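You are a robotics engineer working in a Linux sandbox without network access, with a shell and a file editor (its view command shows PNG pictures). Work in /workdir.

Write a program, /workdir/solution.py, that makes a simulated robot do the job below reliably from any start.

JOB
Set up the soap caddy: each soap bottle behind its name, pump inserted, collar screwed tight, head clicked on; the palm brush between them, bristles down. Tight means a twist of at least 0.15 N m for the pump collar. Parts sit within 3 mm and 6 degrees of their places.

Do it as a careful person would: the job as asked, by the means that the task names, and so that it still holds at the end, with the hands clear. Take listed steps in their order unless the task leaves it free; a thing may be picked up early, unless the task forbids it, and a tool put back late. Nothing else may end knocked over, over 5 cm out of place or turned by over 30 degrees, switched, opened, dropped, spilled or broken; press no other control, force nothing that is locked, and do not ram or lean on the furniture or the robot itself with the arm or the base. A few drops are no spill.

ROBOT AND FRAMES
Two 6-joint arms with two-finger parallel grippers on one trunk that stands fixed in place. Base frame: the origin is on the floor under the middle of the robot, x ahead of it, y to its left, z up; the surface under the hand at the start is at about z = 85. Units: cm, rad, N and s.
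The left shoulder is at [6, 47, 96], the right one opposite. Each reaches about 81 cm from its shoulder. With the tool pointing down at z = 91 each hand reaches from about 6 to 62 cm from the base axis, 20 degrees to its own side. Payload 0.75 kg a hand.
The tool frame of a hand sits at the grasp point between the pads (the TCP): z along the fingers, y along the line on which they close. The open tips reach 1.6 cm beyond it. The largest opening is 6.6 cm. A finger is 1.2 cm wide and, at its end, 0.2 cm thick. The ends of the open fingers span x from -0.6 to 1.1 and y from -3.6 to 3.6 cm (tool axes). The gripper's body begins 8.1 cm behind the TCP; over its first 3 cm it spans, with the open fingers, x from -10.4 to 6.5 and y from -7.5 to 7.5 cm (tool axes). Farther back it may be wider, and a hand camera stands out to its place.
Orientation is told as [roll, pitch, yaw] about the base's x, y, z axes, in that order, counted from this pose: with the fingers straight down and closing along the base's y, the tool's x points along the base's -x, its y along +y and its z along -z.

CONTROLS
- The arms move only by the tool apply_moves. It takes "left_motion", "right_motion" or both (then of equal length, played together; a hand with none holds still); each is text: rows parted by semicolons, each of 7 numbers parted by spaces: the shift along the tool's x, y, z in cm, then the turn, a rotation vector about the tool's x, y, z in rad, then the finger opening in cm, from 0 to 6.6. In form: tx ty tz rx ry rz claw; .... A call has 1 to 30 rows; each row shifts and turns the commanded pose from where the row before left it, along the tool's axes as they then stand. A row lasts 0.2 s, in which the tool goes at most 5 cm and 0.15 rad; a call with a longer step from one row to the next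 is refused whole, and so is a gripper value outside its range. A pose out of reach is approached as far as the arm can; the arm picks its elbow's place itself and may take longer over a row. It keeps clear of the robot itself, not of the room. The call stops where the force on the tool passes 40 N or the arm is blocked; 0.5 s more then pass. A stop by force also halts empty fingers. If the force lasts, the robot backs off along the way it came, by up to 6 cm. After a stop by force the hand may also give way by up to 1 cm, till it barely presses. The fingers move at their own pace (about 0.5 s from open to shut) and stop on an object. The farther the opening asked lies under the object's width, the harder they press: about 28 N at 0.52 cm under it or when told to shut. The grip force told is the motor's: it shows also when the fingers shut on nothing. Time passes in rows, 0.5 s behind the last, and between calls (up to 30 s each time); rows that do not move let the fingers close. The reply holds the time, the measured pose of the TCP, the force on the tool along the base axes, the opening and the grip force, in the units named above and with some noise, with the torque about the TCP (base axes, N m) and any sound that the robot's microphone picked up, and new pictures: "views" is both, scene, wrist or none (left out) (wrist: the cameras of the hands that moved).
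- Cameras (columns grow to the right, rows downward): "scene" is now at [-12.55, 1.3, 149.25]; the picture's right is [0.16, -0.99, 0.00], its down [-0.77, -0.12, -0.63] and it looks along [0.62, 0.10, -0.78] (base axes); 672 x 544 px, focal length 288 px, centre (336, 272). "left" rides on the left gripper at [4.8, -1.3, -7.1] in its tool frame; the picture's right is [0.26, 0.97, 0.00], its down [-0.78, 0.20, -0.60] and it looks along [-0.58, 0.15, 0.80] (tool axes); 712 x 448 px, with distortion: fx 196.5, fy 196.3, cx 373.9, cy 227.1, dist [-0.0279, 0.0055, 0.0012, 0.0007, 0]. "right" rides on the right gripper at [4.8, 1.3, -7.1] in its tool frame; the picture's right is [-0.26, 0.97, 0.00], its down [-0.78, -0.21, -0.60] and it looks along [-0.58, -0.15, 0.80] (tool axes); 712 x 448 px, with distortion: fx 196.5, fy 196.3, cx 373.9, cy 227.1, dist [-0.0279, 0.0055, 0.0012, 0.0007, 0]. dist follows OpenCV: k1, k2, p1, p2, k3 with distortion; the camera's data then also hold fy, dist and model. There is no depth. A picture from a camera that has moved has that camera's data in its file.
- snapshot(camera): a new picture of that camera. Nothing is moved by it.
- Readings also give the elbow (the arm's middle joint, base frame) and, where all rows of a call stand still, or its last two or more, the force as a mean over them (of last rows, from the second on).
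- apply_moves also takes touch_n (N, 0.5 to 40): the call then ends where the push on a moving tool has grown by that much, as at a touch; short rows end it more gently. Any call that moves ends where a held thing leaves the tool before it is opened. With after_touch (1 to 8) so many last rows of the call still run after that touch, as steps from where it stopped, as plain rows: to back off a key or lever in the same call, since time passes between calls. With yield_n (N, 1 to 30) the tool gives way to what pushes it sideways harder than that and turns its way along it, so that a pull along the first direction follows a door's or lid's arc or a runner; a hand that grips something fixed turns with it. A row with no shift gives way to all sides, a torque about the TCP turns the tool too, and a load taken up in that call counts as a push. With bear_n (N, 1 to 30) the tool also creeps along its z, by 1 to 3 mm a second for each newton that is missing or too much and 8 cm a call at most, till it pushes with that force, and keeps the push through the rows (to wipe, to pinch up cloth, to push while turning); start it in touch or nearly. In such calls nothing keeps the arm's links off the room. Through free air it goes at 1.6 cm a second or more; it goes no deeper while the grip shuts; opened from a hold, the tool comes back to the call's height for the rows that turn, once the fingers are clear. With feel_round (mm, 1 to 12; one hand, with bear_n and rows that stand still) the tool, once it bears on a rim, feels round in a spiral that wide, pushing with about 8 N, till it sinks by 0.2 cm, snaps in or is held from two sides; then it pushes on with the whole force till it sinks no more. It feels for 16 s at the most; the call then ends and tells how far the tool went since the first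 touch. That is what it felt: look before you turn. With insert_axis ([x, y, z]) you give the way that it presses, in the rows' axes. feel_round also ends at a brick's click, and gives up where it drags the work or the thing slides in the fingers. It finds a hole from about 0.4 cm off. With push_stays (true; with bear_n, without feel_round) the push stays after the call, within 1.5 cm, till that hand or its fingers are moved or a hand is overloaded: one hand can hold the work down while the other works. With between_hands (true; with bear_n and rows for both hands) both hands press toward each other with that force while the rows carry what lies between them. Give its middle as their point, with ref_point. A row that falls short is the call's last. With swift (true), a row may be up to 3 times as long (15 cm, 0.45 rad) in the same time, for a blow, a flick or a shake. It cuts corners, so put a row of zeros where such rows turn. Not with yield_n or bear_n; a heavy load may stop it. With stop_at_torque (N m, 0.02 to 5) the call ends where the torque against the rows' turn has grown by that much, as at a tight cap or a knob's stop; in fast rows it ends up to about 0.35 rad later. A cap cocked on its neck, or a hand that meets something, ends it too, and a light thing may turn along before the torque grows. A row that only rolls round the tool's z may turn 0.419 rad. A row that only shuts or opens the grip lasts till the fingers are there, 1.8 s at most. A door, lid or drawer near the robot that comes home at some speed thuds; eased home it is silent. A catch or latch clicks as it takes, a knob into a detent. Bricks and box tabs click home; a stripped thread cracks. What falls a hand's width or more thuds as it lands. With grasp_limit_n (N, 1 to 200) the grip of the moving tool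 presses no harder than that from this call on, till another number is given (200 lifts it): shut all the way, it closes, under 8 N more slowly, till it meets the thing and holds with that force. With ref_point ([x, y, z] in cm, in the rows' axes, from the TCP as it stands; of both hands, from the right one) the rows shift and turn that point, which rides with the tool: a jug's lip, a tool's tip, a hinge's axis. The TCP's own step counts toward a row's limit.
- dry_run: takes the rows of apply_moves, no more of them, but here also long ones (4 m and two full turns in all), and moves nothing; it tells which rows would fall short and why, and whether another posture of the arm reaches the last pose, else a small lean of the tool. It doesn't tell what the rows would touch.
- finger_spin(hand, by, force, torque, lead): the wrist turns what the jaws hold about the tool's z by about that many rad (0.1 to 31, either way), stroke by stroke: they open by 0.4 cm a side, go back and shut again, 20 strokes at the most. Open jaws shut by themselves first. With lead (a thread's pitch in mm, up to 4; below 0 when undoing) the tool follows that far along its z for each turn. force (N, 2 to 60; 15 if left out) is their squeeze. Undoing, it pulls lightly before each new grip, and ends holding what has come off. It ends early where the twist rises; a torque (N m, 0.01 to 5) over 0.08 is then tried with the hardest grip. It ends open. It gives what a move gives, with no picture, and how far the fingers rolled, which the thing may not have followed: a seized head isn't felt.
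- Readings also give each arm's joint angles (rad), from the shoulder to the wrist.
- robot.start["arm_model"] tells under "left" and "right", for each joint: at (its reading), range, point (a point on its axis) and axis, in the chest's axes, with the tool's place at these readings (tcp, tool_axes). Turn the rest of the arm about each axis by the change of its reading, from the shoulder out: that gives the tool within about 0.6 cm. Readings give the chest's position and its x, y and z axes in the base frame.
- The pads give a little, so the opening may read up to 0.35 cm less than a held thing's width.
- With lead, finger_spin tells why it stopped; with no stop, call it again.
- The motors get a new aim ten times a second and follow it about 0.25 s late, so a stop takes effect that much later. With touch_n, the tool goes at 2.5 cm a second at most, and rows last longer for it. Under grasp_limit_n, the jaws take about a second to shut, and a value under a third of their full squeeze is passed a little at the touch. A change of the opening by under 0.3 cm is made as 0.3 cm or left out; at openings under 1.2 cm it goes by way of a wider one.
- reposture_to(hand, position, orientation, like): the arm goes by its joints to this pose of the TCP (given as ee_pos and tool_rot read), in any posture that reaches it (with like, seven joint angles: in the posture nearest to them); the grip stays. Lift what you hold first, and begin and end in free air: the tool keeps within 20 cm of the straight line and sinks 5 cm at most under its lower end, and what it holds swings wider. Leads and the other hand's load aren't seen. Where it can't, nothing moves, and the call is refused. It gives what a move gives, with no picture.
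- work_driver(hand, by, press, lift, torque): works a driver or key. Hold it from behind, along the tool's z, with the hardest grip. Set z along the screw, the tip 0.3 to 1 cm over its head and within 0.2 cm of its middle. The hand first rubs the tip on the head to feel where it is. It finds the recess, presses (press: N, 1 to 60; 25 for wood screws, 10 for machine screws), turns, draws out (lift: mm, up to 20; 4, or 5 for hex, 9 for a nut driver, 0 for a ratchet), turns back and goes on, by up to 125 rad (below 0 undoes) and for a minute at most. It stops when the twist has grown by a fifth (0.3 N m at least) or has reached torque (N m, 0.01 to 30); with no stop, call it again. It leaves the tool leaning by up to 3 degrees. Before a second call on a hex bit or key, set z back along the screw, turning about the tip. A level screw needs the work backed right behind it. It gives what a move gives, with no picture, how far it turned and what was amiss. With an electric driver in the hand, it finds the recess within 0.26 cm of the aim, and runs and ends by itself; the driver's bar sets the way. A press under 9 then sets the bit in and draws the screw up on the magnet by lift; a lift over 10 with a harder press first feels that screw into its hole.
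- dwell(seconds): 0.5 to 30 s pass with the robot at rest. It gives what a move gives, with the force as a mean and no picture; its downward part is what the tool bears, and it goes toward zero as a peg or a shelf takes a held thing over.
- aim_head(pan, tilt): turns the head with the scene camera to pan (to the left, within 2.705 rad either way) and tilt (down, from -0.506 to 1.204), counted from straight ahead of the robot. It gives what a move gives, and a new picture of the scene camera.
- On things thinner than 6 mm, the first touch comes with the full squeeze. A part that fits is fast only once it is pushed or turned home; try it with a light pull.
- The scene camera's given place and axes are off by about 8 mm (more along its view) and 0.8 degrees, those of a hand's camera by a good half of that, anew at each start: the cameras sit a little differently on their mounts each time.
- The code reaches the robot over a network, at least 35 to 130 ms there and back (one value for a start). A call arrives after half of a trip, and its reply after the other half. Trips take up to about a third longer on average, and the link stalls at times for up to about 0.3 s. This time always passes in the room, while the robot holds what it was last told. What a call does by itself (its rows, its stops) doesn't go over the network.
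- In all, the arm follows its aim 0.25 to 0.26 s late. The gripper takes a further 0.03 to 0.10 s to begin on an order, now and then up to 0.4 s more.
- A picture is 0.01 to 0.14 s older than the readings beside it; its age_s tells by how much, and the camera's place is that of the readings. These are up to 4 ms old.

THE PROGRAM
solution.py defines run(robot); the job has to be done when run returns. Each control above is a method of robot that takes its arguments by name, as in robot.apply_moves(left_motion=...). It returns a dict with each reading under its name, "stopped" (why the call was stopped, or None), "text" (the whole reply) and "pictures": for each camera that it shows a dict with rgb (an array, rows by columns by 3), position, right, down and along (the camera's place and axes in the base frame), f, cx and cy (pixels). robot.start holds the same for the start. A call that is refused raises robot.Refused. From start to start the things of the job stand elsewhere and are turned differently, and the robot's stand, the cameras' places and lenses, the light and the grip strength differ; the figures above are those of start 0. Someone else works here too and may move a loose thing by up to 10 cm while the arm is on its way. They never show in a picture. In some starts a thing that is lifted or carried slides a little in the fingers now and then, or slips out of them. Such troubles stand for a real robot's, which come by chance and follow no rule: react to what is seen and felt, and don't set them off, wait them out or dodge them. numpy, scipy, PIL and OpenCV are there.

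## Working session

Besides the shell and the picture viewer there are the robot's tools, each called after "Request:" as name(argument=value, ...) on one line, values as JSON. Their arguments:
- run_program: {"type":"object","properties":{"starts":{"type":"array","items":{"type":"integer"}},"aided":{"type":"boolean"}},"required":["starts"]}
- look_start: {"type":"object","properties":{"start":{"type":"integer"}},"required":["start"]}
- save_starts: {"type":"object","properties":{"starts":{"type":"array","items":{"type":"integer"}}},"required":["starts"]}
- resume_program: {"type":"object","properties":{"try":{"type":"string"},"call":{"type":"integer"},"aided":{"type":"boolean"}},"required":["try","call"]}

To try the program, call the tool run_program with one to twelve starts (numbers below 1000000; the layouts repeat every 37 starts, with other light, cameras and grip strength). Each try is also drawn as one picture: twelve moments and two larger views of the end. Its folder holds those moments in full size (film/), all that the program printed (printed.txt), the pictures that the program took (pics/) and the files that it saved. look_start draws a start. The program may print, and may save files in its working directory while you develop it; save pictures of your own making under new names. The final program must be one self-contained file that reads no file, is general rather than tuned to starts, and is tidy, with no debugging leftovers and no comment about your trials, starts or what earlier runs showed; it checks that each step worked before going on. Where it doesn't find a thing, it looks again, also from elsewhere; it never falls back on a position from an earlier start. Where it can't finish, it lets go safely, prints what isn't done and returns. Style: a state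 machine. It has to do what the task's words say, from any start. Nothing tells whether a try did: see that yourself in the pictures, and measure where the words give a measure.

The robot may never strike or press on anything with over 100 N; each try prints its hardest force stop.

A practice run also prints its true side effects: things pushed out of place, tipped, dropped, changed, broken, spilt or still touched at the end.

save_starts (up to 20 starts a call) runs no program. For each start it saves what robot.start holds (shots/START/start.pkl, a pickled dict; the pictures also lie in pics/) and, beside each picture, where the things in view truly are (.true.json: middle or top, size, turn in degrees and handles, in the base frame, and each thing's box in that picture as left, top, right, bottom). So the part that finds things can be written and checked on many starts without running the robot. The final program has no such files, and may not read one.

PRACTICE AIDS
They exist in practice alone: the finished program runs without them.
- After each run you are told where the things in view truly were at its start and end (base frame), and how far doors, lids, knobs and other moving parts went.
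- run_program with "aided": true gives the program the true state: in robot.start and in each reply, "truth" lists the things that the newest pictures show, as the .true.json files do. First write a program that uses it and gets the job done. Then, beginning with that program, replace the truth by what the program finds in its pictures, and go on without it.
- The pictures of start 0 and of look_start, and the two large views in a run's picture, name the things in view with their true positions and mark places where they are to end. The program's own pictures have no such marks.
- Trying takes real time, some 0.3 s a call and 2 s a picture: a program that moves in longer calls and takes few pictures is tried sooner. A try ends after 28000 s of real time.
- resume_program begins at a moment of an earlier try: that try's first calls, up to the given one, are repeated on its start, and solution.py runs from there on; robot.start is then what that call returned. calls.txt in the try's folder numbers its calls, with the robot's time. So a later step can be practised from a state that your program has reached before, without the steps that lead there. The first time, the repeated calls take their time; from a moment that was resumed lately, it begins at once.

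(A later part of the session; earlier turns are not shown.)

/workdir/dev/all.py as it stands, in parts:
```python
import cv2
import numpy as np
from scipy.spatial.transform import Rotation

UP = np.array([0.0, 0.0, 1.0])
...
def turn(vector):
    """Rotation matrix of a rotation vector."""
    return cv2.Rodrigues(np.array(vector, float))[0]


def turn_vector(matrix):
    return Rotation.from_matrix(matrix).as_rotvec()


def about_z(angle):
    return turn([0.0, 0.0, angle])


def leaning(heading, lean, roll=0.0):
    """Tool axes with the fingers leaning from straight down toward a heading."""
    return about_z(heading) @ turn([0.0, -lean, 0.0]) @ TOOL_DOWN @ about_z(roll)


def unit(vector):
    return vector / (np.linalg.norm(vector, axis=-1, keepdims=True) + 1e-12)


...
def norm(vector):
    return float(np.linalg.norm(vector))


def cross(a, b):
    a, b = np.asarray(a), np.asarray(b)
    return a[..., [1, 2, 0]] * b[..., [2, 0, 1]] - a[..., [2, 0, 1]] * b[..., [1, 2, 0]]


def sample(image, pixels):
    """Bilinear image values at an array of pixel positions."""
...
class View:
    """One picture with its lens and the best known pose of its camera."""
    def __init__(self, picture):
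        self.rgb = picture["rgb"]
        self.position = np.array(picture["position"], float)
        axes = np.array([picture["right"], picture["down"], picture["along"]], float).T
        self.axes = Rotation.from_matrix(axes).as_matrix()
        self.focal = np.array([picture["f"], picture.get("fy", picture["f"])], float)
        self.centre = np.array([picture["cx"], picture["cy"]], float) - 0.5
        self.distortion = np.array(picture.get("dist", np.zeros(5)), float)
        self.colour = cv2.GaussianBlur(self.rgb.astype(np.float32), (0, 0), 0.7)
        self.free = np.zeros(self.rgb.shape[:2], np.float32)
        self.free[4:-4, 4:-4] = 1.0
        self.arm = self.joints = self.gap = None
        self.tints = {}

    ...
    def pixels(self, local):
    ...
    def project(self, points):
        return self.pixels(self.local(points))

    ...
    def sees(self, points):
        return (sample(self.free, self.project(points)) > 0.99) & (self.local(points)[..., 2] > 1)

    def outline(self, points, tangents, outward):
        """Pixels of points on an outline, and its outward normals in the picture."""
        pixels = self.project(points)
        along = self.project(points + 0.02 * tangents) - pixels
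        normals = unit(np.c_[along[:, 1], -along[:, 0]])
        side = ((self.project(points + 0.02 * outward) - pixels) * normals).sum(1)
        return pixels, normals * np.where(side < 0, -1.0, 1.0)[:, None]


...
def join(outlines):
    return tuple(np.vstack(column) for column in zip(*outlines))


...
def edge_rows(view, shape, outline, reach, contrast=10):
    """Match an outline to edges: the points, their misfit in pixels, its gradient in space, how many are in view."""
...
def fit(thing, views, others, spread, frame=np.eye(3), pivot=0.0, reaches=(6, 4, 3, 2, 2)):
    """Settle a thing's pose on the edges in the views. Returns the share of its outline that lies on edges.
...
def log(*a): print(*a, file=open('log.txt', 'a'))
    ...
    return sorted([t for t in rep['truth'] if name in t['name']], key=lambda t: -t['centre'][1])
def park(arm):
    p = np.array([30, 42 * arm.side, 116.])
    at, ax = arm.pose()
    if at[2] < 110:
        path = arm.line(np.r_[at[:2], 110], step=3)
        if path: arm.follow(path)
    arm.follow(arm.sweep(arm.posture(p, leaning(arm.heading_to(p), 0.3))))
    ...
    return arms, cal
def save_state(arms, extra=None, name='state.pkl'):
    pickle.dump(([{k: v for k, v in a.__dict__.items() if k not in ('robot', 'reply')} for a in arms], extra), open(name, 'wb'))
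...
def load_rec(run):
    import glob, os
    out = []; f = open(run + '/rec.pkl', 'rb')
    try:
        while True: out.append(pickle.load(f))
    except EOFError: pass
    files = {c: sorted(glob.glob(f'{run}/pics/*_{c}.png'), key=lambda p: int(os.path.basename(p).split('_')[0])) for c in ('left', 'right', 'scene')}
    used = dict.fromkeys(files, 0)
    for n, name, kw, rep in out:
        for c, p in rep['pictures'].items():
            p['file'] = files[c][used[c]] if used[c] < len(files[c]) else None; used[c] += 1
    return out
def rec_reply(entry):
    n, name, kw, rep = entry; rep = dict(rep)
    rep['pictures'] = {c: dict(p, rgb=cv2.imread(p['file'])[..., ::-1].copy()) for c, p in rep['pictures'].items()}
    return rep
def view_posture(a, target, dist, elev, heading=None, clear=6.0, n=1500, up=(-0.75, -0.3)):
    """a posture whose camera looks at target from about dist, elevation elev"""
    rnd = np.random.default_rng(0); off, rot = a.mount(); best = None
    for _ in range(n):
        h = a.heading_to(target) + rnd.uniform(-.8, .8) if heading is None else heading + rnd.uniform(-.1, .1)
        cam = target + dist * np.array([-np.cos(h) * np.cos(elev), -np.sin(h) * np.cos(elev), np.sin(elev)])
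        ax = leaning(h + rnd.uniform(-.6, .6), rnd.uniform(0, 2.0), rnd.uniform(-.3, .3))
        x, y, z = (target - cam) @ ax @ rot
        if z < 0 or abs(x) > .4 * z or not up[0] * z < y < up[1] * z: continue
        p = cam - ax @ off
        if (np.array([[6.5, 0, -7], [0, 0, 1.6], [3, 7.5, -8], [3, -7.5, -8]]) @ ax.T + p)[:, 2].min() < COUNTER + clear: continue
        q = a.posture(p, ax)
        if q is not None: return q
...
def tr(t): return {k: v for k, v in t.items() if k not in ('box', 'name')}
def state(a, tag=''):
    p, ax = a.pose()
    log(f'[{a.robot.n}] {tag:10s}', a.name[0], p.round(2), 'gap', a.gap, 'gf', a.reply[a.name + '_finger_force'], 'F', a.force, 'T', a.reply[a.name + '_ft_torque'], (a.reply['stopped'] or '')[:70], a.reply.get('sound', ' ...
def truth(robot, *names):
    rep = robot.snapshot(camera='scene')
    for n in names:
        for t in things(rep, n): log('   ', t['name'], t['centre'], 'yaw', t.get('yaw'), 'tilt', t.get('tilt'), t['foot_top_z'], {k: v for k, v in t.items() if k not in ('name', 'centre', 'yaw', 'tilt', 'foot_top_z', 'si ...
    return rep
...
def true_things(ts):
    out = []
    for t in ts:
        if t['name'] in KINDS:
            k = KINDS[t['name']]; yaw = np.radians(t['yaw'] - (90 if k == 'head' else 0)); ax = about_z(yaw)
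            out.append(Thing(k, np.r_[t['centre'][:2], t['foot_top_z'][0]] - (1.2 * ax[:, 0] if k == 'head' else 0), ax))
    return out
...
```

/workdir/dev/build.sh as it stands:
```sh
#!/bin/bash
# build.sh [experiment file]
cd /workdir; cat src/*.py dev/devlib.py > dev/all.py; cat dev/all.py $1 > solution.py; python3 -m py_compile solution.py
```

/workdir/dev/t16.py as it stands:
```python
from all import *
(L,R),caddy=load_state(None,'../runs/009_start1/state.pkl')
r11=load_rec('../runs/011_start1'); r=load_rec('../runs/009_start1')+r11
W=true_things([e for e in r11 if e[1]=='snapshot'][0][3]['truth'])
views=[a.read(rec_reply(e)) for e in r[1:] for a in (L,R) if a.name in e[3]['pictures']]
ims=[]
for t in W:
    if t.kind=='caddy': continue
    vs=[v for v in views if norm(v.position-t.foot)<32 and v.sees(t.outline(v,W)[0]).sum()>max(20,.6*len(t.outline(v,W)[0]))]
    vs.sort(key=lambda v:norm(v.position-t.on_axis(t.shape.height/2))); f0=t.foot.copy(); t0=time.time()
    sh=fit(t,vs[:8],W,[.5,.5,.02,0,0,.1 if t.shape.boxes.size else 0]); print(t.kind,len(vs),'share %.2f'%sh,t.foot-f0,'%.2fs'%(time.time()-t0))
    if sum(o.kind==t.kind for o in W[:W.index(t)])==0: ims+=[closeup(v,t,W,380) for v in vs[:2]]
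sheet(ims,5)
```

View /workdir/dev/g.png

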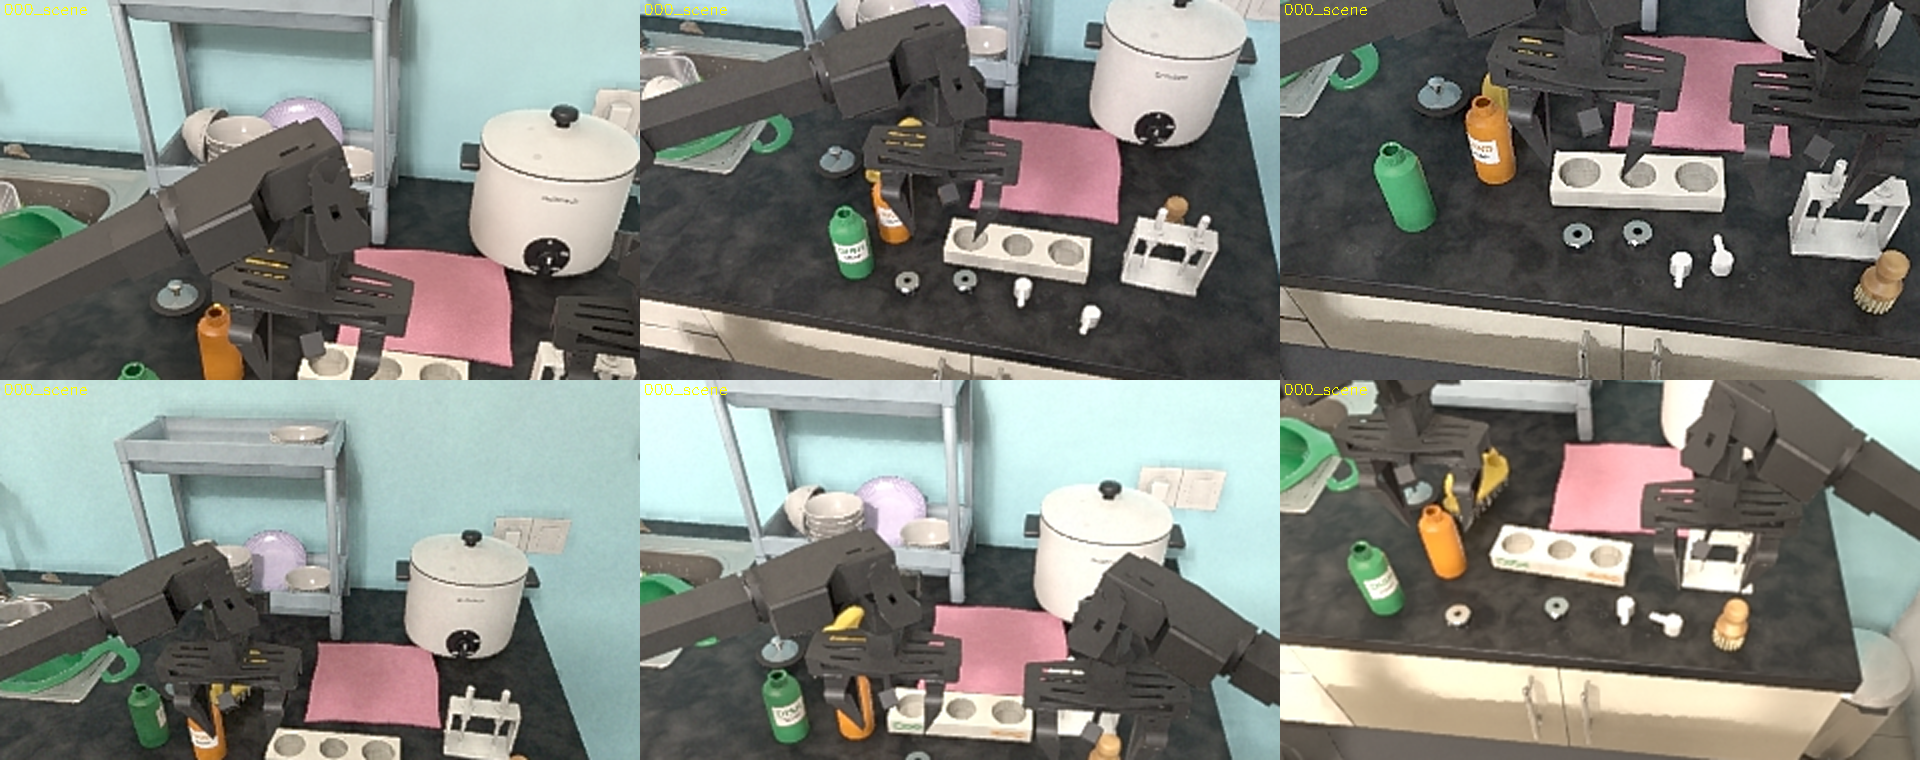

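```bash
cd /workdir; mkdir -p old; cp -r src dev/devlib.py dev/all.py old/
python3 - <<'E'
import re
s=open('src/a_geometry.py').read()
s=s.replace('''import cv2
import numpy as np
from scipy.spatial.transform import Rotation
''','''from enum import Enum, auto
from itertools import product
from typing import NamedTuple

import cv2
import numpy as np
from scipy.spatial import cKDTree
from scipy.spatial.transform import Rotation
''')
s=s.replace('''def about_z(angle):
    return turn([0.0, 0.0, angle])
''','''def about(axis, angles):
    """Rotation matrices about one of the frame's axes."""
    matrices, a, b = np.zeros(np.shape(angles) + (3, 3)), (axis + 1) % 3, (axis + 2) % 3
    matrices[..., axis, axis] = 1
    matrices[..., a, a] = matrices[..., b, b] = np.cos(angles)
    matrices[..., b, a], matrices[..., a, b] = np.sin(angles), -np.sin(angles)
    return matrices


def about_y(angles):
    return about(1, angles)


def about_z(angles):
    return about(2, angles)


def inverse(rotations):
    return np.swapaxes(rotations, -1, -2)
''')
s=s.replace("about_z(heading) @ turn([0.0, -lean, 0.0]) @","about_z(heading) @ about_y(-lean) @")
s=s.replace('''def cross(a, b):''','''def ramp(value, zero, one):
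    return np.clip((value - zero) / (one - zero), 0, 1)


def cross(a, b):''')
open('src/a_geometry.py','w').write(s)
E
cat > src/b_arm.py <<'E'


# ---------------------------------------------------------------- arms

MOVING_JOINTS = [0, 1, 3, 4, 5, 6]
JOINT_PLAY = np.radians([0.32, 0.72, 0.40, 0.14, 0.14, 0.16])
JOINT_STIFFNESS = np.array([50.0, 265.0, 250.0, 40.0, 60.0, 15.0])
OPEN = 6.6
# Cross sections of a finger: z, least and most x, and its inner and outer face beyond half the opening.
FINGER = np.array([[1.6, -0.35, 0.9, 0.0, 0.3], [-1.5, -1.3, 1.7, 0.2, 1.5], [-4.0, -2.1, 2.3, 0.4, 2.6],
                   [-5.2, -2.5, 3.0, 0.5, 2.9], [-6.0, -2.4, 2.7, 0.55, 2.9], [-8.1, -2.4, 2.5, 0.55, 2.9]])


def finger_corners(section, gap, side):
    z, least, most, inner, outer = section
    return np.array([[x, side * (gap / 2 + y), z] for x in (least, most) for y in (inner, outer)])


class Arm:
    """Kinematics and motion of one arm. Poses are true poses; joints are as the motors read them."""

    def __init__(self, robot, name):
        self.robot, self.name = robot, name
        model = robot.start["arm_model"][name]
        shoulder, elbow, wrist = np.array(model["point"])[[1, 3, 5]]
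        self.shoulder = shoulder + robot.start["chest position"]
        self.side, self.sense = np.sign(shoulder[1]), np.sign(model["axis"][0][2])
        self.upper, self.fore, self.hand = norm(elbow - shoulder), norm(wrist - elbow), norm(model["tcp"] - wrist)
        self.bend = np.arctan2(cross(UP, elbow - shoulder) @ model["axis"][1], (elbow - shoulder)[2]) - model["at"][1]
        self.limits = np.array(model["range"])[MOVING_JOINTS]
        point, axes = self.chain(np.array(model["at"])[MOVING_JOINTS])[:2]
        self.lens = View(robot.start["pictures"][name])
        self.given_mount = (self.lens.position - point) @ axes, axes.T @ self.lens.axes
        # Joint offsets, shift of the arm's foot, shift and turn of the camera on its mount.
        self.errors = np.zeros(15)
        self.opening = OPEN
        self.read(robot.start)
        self.goal, self.lag, self.load, self.run = self.joints, np.zeros(6), np.zeros(6), np.zeros(6)

    # Kinematics, for one set of joint angles or for arrays of them

    def chain(self, joints):
        """The TCP's pose and the joints' pivots and axes for exact joint angles."""
        waist, shoulder, elbow, twist, pitch, roll = np.moveaxis(joints, -1, 0)
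        base = about_z(self.sense * waist)
        forearm = base @ about_y(shoulder + elbow) @ about_z(self.sense * twist)
        tool = forearm @ about_y(pitch) @ about_z(self.sense * roll)
        elbow_at = self.shoulder + self.upper * (base @ about_y(shoulder + self.bend))[..., 2]
        wrist_at = elbow_at + self.fore * forearm[..., 2]
        pivots = np.broadcast_arrays(self.shoulder, self.shoulder, elbow_at, wrist_at, wrist_at, wrist_at)
        hinges = (self.sense * base[..., 2], base[..., 1], base[..., 1],
                  self.sense * forearm[..., 2], forearm[..., 1], self.sense * tool[..., 2])
        return wrist_at + self.hand * tool[..., 2], tool, np.stack(pivots, -2), np.stack(hinges, -2)

    def true_chain(self, joints):
        point, axes, pivots, hinges = self.chain(joints + self.errors[:6])
        return point + self.errors[6:9], axes, pivots + self.errors[6:9], hinges

    def pose(self, joints=None):
        return self.true_chain(self.joints if joints is None else joints)[:2]

    def mount(self):
        return self.given_mount[0] + self.errors[9:12], turn(self.errors[12:15]) @ self.given_mount[1]

    def camera_pose(self, joints):
        (point, axes), (offset, rotation) = self.pose(joints), self.mount()
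        return point + axes @ offset, axes @ rotation

    def reach(self, wrist):
        """The first three exact joint angles that take the wrist to a point, or as near as it gets."""
        x, y, z = np.moveaxis(wrist - self.shoulder, -1, 0)
        cosine = (x * x + y * y + z * z - self.upper ** 2 - self.fore ** 2) / (2 * self.upper * self.fore)
        fold = np.arccos(np.clip(cosine, -1, 1))
        raised = np.arctan2(np.hypot(x, y), z) - np.arctan2(self.fore * np.sin(fold), self.upper + self.fore * np.cos(fold))
        return self.sense * np.arctan2(y, x), raised - self.bend, fold + self.bend

    def solve(self, points, axes, seed=np.zeros(6)):
        """Joint paths through rows of poses, with the wrist turning on smoothly from the seed."""
        waist, shoulder, elbow = self.reach(points - self.errors[6:9] - self.hand * axes[..., 2])
        wrist = inverse(about_z(self.sense * waist) @ about_y(shoulder + elbow)) @ axes

        def continued(angles, first, period):
            return np.unwrap(np.concatenate([np.full_like(angles[..., :1], first), angles], -1), period=period)[..., 1:]

        bearing = self.sense * np.arctan2(wrist[..., 1, 2], wrist[..., 0, 2])
        twist = continued(bearing, seed[3], np.pi)
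        pitch = np.arccos(np.clip(wrist[..., 2, 2], -1, 1)) * np.cos(twist - bearing)
        roll = self.sense * np.arctan2(wrist[..., 2, 1], -wrist[..., 2, 0]) + twist - bearing
        return np.stack([waist, shoulder, elbow, twist, pitch, continued(roll, seed[5], 2 * np.pi)], -1) - self.errors[:6]

    def postures(self, points, axes, seed=np.zeros(6)):
        """Joints for poses that do not follow one another."""
        return self.solve(points[..., None, :], axes[..., None, :, :], seed)[..., 0, :]

    def strain(self, joints):
        """How awkward postures are: zero at ease, infinite where the arm cannot work."""
        room = np.minimum(joints - self.limits[:, 0], self.limits[:, 1] - joints).min(-1)
        elbow, pitch = joints[..., 2], np.abs(joints[..., 4] + self.errors[4])
        awkward = ramp(room, 0.4, 0.1) + 3 * ramp(elbow, 1.0, 0.4) ** 2 + 2 * ramp(pitch, 0.5, 0.15) ** 2
        return np.where((room > 0.06) & (elbow > 0.36) & (pitch > 0.12), awkward, np.inf)

    def heading_to(self, point):
        return np.arctan2(point[..., 1] - self.shoulder[1], point[..., 0] - self.shoulder[0])

    def line(self, point, axes, seed=None, step=1.0):
        """Joint path along a straight line to a pose."""
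        seed = self.joints if seed is None else seed
        at, at_axes = self.pose(seed)
        rotation = turn_vector(axes @ at_axes.T)
        count = int(max(1, np.ceil(norm(point - at) / step), np.ceil(norm(rotation) / 0.1)))
        shares = np.arange(1, count + 1)[:, None] / count
        return self.solve(at + shares * (point - at), Rotation.from_rotvec(shares * rotation).as_matrix() @ at_axes, seed)

    def sweep(self, start, goal):
        """Joint path that turns all joints evenly to the goal."""
        points, axes = self.pose(np.linspace(start, goal, 7))
        size = max(np.linalg.norm(np.diff(points, axis=0), axis=1).max() / 3.5,
                   np.linalg.norm(turn_vector(axes[1:] @ inverse(axes[:-1])), axis=1).max() / 0.11)
        count = int(max(1, np.ceil(6 * size), np.ceil(np.abs(goal - start).max() / 0.15)))
        return np.linspace(start, goal, count + 1)[1:]

    # Readings

    def read(self, reply):
        self.reply, name = reply, self.name
        self.gap = reply[name + "_finger_gap"]
        self.force = np.array(reply.get(name + "_mean force", reply[name + "_wrist_force"]))
        self.torque = np.array(reply[name + "_ft_torque"])
        self.joints = np.array(reply[name + "_joint angles"])[MOVING_JOINTS]
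        if self.joints[2] > 0.7:
            wrist = reply[name + "_ee_pos"] - self.hand * self.chain(self.joints)[1][:, 2]
            self.joints[:3] = (self.joints[:3] + self.reach(wrist)) / 2

    def view_in(self, reply):
        """The hand camera's view in a reply, with the hand's own fingers struck from it."""
        self.read(reply)
        view = View(reply["pictures"][self.name])
        view.arm, view.joints = self, self.joints
        view.position, view.axes = self.camera_pose(self.joints)
        point, axes = self.pose()
        for side, (near, far) in product((-1, 1), zip(FINGER, FINGER[1:])):
            corners = np.vstack([finger_corners(section, self.gap, side) for section in np.linspace(near, far, 6)])
            view.free[view.cover(point + corners @ axes.T, 4)] = 0
        self.lens = view
        return view

    def look(self):
        still = {self.name + "_motion": f"0 0 0 0 0 0 {self.opening:.2f}"}
        return self.view_in(self.robot.apply_moves(**still, views="wrist"))

    # Motion. The command is the goal, plus the lag that the joints' friction takes up, plus a load.

    def send(self, rows, **options):
        for first in range(0, len(rows), 30):
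            motion = {self.name + "_motion": ";".join(rows[first:first + 30])}
            self.read(self.robot.apply_moves(**motion, **options))
            if self.reply["stopped"]:
                self.goal, self.lag, self.load, self.run = self.joints, np.zeros(6), np.zeros(6), np.zeros(6)
                break
        return self.reply["stopped"]

    def rows(self, aims):
        """Rows that take the command through these joint angles."""
        points, axes = self.chain(np.array(aims))[:2]
        rows = []
        for shift, frame, rotation in zip(np.diff(points, axis=0), axes, turn_vector(inverse(axes[:-1]) @ axes[1:])):
            count = int(max(1, np.ceil(norm(shift) / 4.8), np.ceil(norm(rotation) / 0.145)))
            for k in range(count):
                values = *(shift @ frame @ turn(rotation * k / count) / count), *rotation / count, self.opening
                rows.append(" ".join(f"{value:.5f}" for value in values))
        return rows

    def anchor(self):
        """Count on from where the arm has got to, so that its sag is made up for."""
        slack = np.clip(self.goal + self.lag - self.joints, -JOINT_PLAY, JOINT_PLAY)
        self.goal, self.lag = self.joints, np.where(np.abs(self.run) > 0.03, self.lag, slack)

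    def follow(self, path, rest=0, touching=False, push=0.0, **options):
        """Run along a joint path, bearing down with a push. Returns why it stopped, or None."""
        if not touching:
            self.anchor()
        aims = [self.goal + self.lag + self.load]
        for joints in path:
            step = np.where(np.abs(joints - self.goal) > 0.0008, joints - self.goal, 0.0)
            self.lag = np.where(step != 0, np.sign(step) * JOINT_PLAY, self.lag)
            self.goal, self.run = self.goal + step, np.where(step * self.run < 0, 0.0, self.run) + step
            point, _, pivots, hinges = self.true_chain(self.goal)
            self.load = -push * cross(hinges, point - pivots)[:, 2] / 100 / JOINT_STIFFNESS
            aims.append(self.goal + self.lag + self.load)
        return self.send(self.rows(aims + aims[-1:] * rest), **options)

    def relax(self):
        """Take the command back to where the arm is, so that it presses on nothing."""
        aims = np.linspace(self.goal + self.lag + self.load, self.joints, 3)
        self.goal, self.lag, self.load, self.run = self.joints, np.zeros(6), np.zeros(6), np.zeros(6)
        self.send(self.rows(aims))

    def settle(self, point, axes, level=0.1, height=0.2, tries=5):
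        """Creep up on a pose till the readings agree with it."""
        for _ in range(tries):
            at, at_axes = self.pose()
            if norm((at - point)[:2]) < level and abs((at - point)[2]) < height and norm(turn_vector(axes @ at_axes.T)) < 0.02:
                break
            if self.follow(self.line(point, axes), rest=1):
                break

    def grip(self, opening, **options):
        self.opening = opening
        return self.send([f"0 0 0 0 0 0 {opening:.2f}"] * 3, **options)
E
python3 - <<'E'
s=open('/workdir/src/a_geometry.py').read()
s=s.replace("self.arm = self.joints = self.gap = None","self.arm = self.joints = None")
s=s.replace('''    def outline(self, points, tangents, outward):''','''    def cover(self, points, margin):
        """Mask of the pixels that the points' hull covers, with a margin in pixels."""
        local, mask = self.local(points), np.zeros(self.free.shape, np.uint8)
        if (local[:, 2] > 0.3).any():
            hull = cv2.convexHull(np.int32(self.pixels(local[local[:, 2] > 0.3]).round()))
            cv2.polylines(cv2.fillConvexPoly(mask, hull, 1), [hull], True, 1, 2 * margin + 1)
        return mask > 0

    def outline(self, points, tangents, outward):''')
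open('/workdir/src/a_geometry.py','w').write(s)
s=open('/workdir/dev/devlib.py').read()
a=s.index('def park('); b=s.index('def save_state')
s=s[:a]+s[b:]
a=s.index('def view_posture'); b=s.index('def tr(')
s=s[:a]+s[b:]
s+='''
class Still:
    def __init__(s, start): s.start = start
def old_arms(run='/workdir/runs/009_start1'):
    st, caddy = pickle.load(open(run + '/state.pkl', 'rb')); start = rec_reply(load_rec(run)[0]); arms = []
    for d in st:
        a = Arm(Still(start), d['name']); a.errors = d['errors']; a.given_mount = d['given_mount']; arms.append(a)
    return arms, caddy
'''
open('/workdir/dev/devlib.py','w').write(s)
E
sed -i 's/a.read(rec_reply(e))/a.view_in(rec_reply(e))/; s/load_state(None,.*/old_arms()/' dev/t16.py
cp old/all.py dev/oldall.py; cd dev; sed -i "s/^    out = \[\]; f = open(run/    out = []; f = open(run/" devlib.py; python3 - <<'E'
import subprocess; subprocess.run(['bash','build.sh'])
from all import *
import oldall
st=pickle.load(open('../shots/1/start.pkl','rb'))
for n in ('left','right'):
    a=Arm(Still(st),n); print(a.upper,a.fore,a.hand,a.bend,a.given_mount[0])
    a.errors[:9]=np.random.normal(0,.03,9)
    q=np.random.uniform([-1,-.5,.6,-1.4,-1.5,-2.9],[1,1,2.5,1.4,2,2.9],(1000,6))
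    p,ax=a.pose(q); print(np.abs(a.postures(p,ax)-q).max())
    o=oldall.Arm(Still(st),n); o.errors=a.errors
    print([np.abs(x-y).max() for x,y in zip(o.true_chain(q[0])[:2],a.true_chain(q[0])[:2])], np.abs(o.true_chain(q[0])[3]-a.true_chain(q[0])[3]).max())
    print(a.rows(a.sweep(a.joints,q[0]))[:1], o.rows(a.sweep(a.joints,q[0]),[6.6]*9)[1])
E
ls ../runs/009_start1/pics | head -5
```

```text
30.589158210058674 29.997014851481474 19.974751562910612 0.19580449954594625 [ 4.828 -1.249 -7.165]
3.394535459002541
[np.float64(0.020595973523413136), np.float64(0.0009749917299088917)] 0.00019028613494587177
['-2.10141 0.66126 0.26270 0.02714 -0.01439 0.03222 6.60000'] -2.10215 0.65991 0.26426 0.02717 -0.01438 0.03220 6.60000
30.589898659524845 29.995863048093817 19.975132039613655 0.1960758960206791 [ 4.796  1.335 -7.126]
3.851468657590331
[np.float64(0.0062938425296525935), np.float64(0.0011240586313237544)] 0.00010788516969784112
['0.37761 -0.37106 -0.57626 -0.07475 -0.00656 0.05057 6.60000'] 0.37678 -0.37154 -0.57648 -0.07471 -0.00650 0.05063 6.60000
000_left.json
000_left.png
000_right.json
000_right.png
000_scene.json
```

```bash
cd /workdir/dev; cat > t19.py <<'E'
from all import *
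import copy, sys
(L,R),caddy=old_arms()
r11=load_rec('../runs/011_start1'); r=load_rec('../runs/009_start1')+r11
W=true_things([e for e in r11 if e[1]=='snapshot'][0][3]['truth'])
views=[a.view_in(rec_reply(e)) for e in r[1:] for a in (L,R) if a.name in e[3]['pictures']]
res={}
for t in W:
    if t.kind=='caddy': continue
    O=[o for o in W if o is not t]
    vs=[v for v in views if norm(v.position-t.foot)<30 and v.sees(t.outline(v,O)[0]).sum()>max(20,.6*len(t.outline(v,O)[0]))]
    for v in vs:
        c=copy.copy(t); sh=fit(c,[v],O,[.15,.15,.08,.005,.005,.05 if t.shape.boxes.size else 0],reaches=(5,4,3,3,3))
        p,m,g,n=edge_rows(v,c.shape,c.outline(v,O),3.5)
        loc=(p-c.foot)@c.axes; cm=-m/np.linalg.norm(g,axis=1)
        res.setdefault(t.kind.split()[-1],[]).append(np.c_[loc,cm,np.linalg.norm(g,axis=1),unit(g)@c.axes])
for k,v in res.items():
    v=np.vstack(v); print(k,len(v),'px/cm %.0f'%np.median(v[:,4])); rr=np.hypot(v[:,0],v[:,1])
    if k=='stand': key=np.c_[np.abs(v[:,:3]).round(1)*(np.abs(v[:,5:8])>.5)]
    else: key=np.c_[(v[:,2]*1.5).round()/1.5,(rr*2).round()/2]
    out=[]
    for u in np.unique(key,axis=0):
        s=(key==u).all(1)
        if s.sum()>(25 if k=='stand' else 12): out.append(f"({u.round(1).tolist() if k=='stand' else (float(v[s,2].mean().round(1)),float(rr[s].mean().round(2)))}:{np.median(v[s,3]):+.2f} n{s.sum()})")
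    print(' '.join(out))
E
python3 t19.py
```

```text
bottle 294 px/cm 13
((0.1, 2.57):-0.01 n76) ((0.8, 2.6):-0.01 n13) ((1.4, 2.6):-0.01 n13) ((6.0, 2.6):-0.00 n13) ((8.1, 2.6):+0.00 n23) ((9.2, 2.39):+0.07 n30) ((11.6, 1.3):-0.08 n23)
insert 363 px/cm 20
((0.0, 0.33):-0.02 n14) ((4.0, 0.33):-0.02 n15) ((4.7, 0.35):-0.02 n25) ((5.3, 0.6):+0.01 n20) ((6.6, 0.75):+0.01 n14) ((8.8, 1.25):+0.00 n48) ((8.8, 1.25):+0.00 n37) ((9.3, 0.53):+0.01 n18) ((10.0, 0.53):+0.02 n16) ((10.7, 0.53):+0.03 n19) ((11.3, 0.53):+0.03 n18) ((12.0, 0.5):+0.02 n41)
brush 100 px/cm 11
((2.9, 2.2):+0.01 n25) ((3.0, 2.2):+0.03 n20) ((6.8, 1.6):-0.04 n18)
collar 1334 px/cm 11
((1.8, 0.6):+0.02 n430) ((1.8, 1.6):+0.09 n904)
head 715 px/cm 11
((0.0, 1.15):+0.04 n195) ((0.7, 1.15):+0.05 n48) ((1.3, 1.15):+0.05 n46) ((1.4, 1.62):-0.02 n18) ((1.4, 2.12):-0.02 n14) ((1.3, 2.51):-0.01 n14) ((1.4, 2.91):-0.02 n16) ((1.5, 3.49):-0.02 n40) ((2.0, 1.13):+0.01 n211) ((2.0, 1.56):-0.02 n33) ((2.1, 2.12):-0.04 n19) ((2.1, 2.51):-0.02 n16) ((2.0, 2.91):-0.02 n17) ((2.0, 3.41):-0.04 n28)
stand 65 px/cm 13
```

```bash
cd /workdir/dev; cat > t20.py <<'E'
from all import *
import json
S={}; D={}
gx,gy=np.meshgrid(np.arange(30,66,1.),np.arange(-36,40,1.)); G=np.c_[gx.ravel(),gy.ravel(),np.full(gx.size,85.)]
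for k in range(37):
    st=pickle.load(open(f'../shots/{k}/start.pkl','rb'))
    for cam in ('scene','left','right'):
        v=View(st['pictures'][cam]); c=sample(v.colour,v.project(G[v.sees(G)])); 
        lum=c.mean(1); dark=c[lum<np.percentile(lum,60)].mean(0); D.setdefault(cam=='scene',[]).append(np.r_[dark.mean(),np.log(dark[[0,2]]/dark[1])])
        for t in json.load(open(f'../shots/{k}/pics/000_{cam}.true.json'))['things']:
            x0,y0,x1,y1=t['box']; w,h=x1-x0,y1-y0
            if min(w,h)<7: continue
            p=v.colour[max(0,y0+h//5):y1-h//5,max(0,x0+w//5):x1-w//5].reshape(-1,3)+4
            p=p[p.max(1)>1.5*dark.mean()]
            if 'bottle' in t['name']: p=p[p.max(1)>1.4*p.min(1)]
            if len(p)<15: continue
            f=np.median(np.c_[np.log(p[:,[0,2]]/p[:,1:2]),p.max(1)],0)
            S.setdefault((t['name'],cam=='scene'),[]).append(np.r_[f,f[2]/dark.mean()])
np.set_printoptions(precision=2)
for k,v in D.items(): print('counter',k,np.percentile(v,[2,50,98],axis=0).T.tolist().__repr__()[:0],*np.percentile(v,[2,50,98],axis=0).T)
for k in sorted(S):
    if len(S[k])>8: print(f'{k[0]:17s}',k[1],len(S[k]),*np.percentile(S[k],[5,50,95],axis=0).T)
E
python3 t20.py
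```

```text
Traceback (most recent call last):
  File "/workdir/dev/t20.py", line 11, in <module>
    x0,y0,x1,y1=t['box']; w,h=x1-x0,y1-y0
                ~^^^^^^^
KeyError: 'box'
```

```bash
cd /workdir/dev; sed -i "s/x0,y0,x1,y1=t\['box'\];/x0,y0,x1,y1=t.get('box',[0]*4);/" t20.py; python3 t20.py
```

```text
counter True  [27.19 36.88 47.02] [-0.08  0.02  0.11] [-0.13 -0.06  0.02]
counter False  [28.73 37.66 52.49] [-0.08  0.03  0.12] [-0.14 -0.06  0.05]
dish cloth        False 27 [0.32 0.39 0.47] [0.05 0.09 0.15] [163.21 205.99 248.64] [4.57 5.57 6.63]
dish cloth        True 14 [0.4  0.43 0.52] [0.04 0.09 0.14] [168.7  193.84 218.12] [4.83 5.33 5.92]
dish soap bottle  False 39 [-0.87 -0.72 -0.43] [-0.56 -0.47 -0.35] [ 65.11 112.44 169.31] [1.86 2.79 3.97]
dish soap bottle  True 37 [-0.83 -0.71 -0.54] [-0.55 -0.48 -0.43] [ 83.8  121.45 153.95] [2.42 3.25 4.28]
hand soap bottle  False 59 [0.41 0.49 0.57] [-1.2  -0.97 -0.75] [113.01 199.46 247.35] [3.21 5.12 6.06]
hand soap bottle  True 36 [0.39 0.48 0.55] [-1.21 -0.88 -0.45] [122.33 188.32 225.14] [3.7  5.23 6.35]
palm brush        False 58 [0.17 0.26 0.34] [-0.49 -0.43 -0.32] [ 99.56 167.16 204.77] [2.89 4.34 5.72]
palm brush        True 37 [0.18 0.27 0.32] [-0.49 -0.43 -0.28] [118.64 152.59 199.79] [3.28 4.36 4.93]
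pump collar       False 129 [-0.03  0.04  0.11] [-0.16 -0.08 -0.  ] [138.27 188.49 245.24] [3.66 5.03 6.05]
pump collar       True 74 [-0.07  0.02  0.1 ] [-0.13 -0.08 -0.01] [116.52 151.56 213.02] [3.33 4.18 5.72]
pump head         False 119 [-0.05  0.    0.06] [-0.08 -0.02  0.01] [167.61 234.68 258.05] [4.76 6.04 7.11]
pump head         True 74 [-0.01  0.01  0.06] [-0.09 -0.04 -0.  ] [186.41 218.06 247.24] [5.08 6.08 7.02]
pump insert       False 95 [-0.03  0.02  0.07] [-0.11 -0.05 -0.  ] [136.84 192.17 242.76] [3.98 5.24 6.4 ]
pump insert       True 60 [-0.02  0.02  0.07] [-0.11 -0.06  0.  ] [125.76 182.27 218.83] [4.02 5.16 5.89]
pump stand        False 58 [-0.04  0.02  0.07] [-0.1  -0.05  0.  ] [152.71 197.32 242.61] [4.36 5.36 6.3 ]
pump stand        True 34 [-0.02  0.02  0.06] [-0.1  -0.06 -0.01] [147.06 184.14 235.09] [4.47 5.14 5.83]
scrubbing brush   False 50 [0.09 0.18 0.24] [-0.92 -0.82 -0.48] [ 97.24 166.25 212.97] [3.31 4.27 5.11]
scrubbing brush   True 27 [0.02 0.12 0.2 ] [-0.82 -0.25 -0.05] [ 58.16  79.26 138.7 ] [1.73 1.99 4.15]
sink stopper      False 10 [-0.18 -0.13  0.01] [-0.21 -0.    0.05] [ 86.3  119.56 136.66] [2.23 2.88 3.31]
sink stopper      True 10 [-0.15 -0.11 -0.06] [-0.06 -0.    0.03] [111.29 123.18 144.48] [2.87 3.25 3.53]
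soap caddy        False 67 [-0.02  0.03  0.1 ] [-0.15 -0.08 -0.01] [ 57.82 186.75 238.94] [1.62 4.96 5.84]
soap caddy        True 37 [0.01 0.04 0.09] [-0.15 -0.1  -0.06] [164.24 186.07 219.89] [4.65 5.17 6.05]
```

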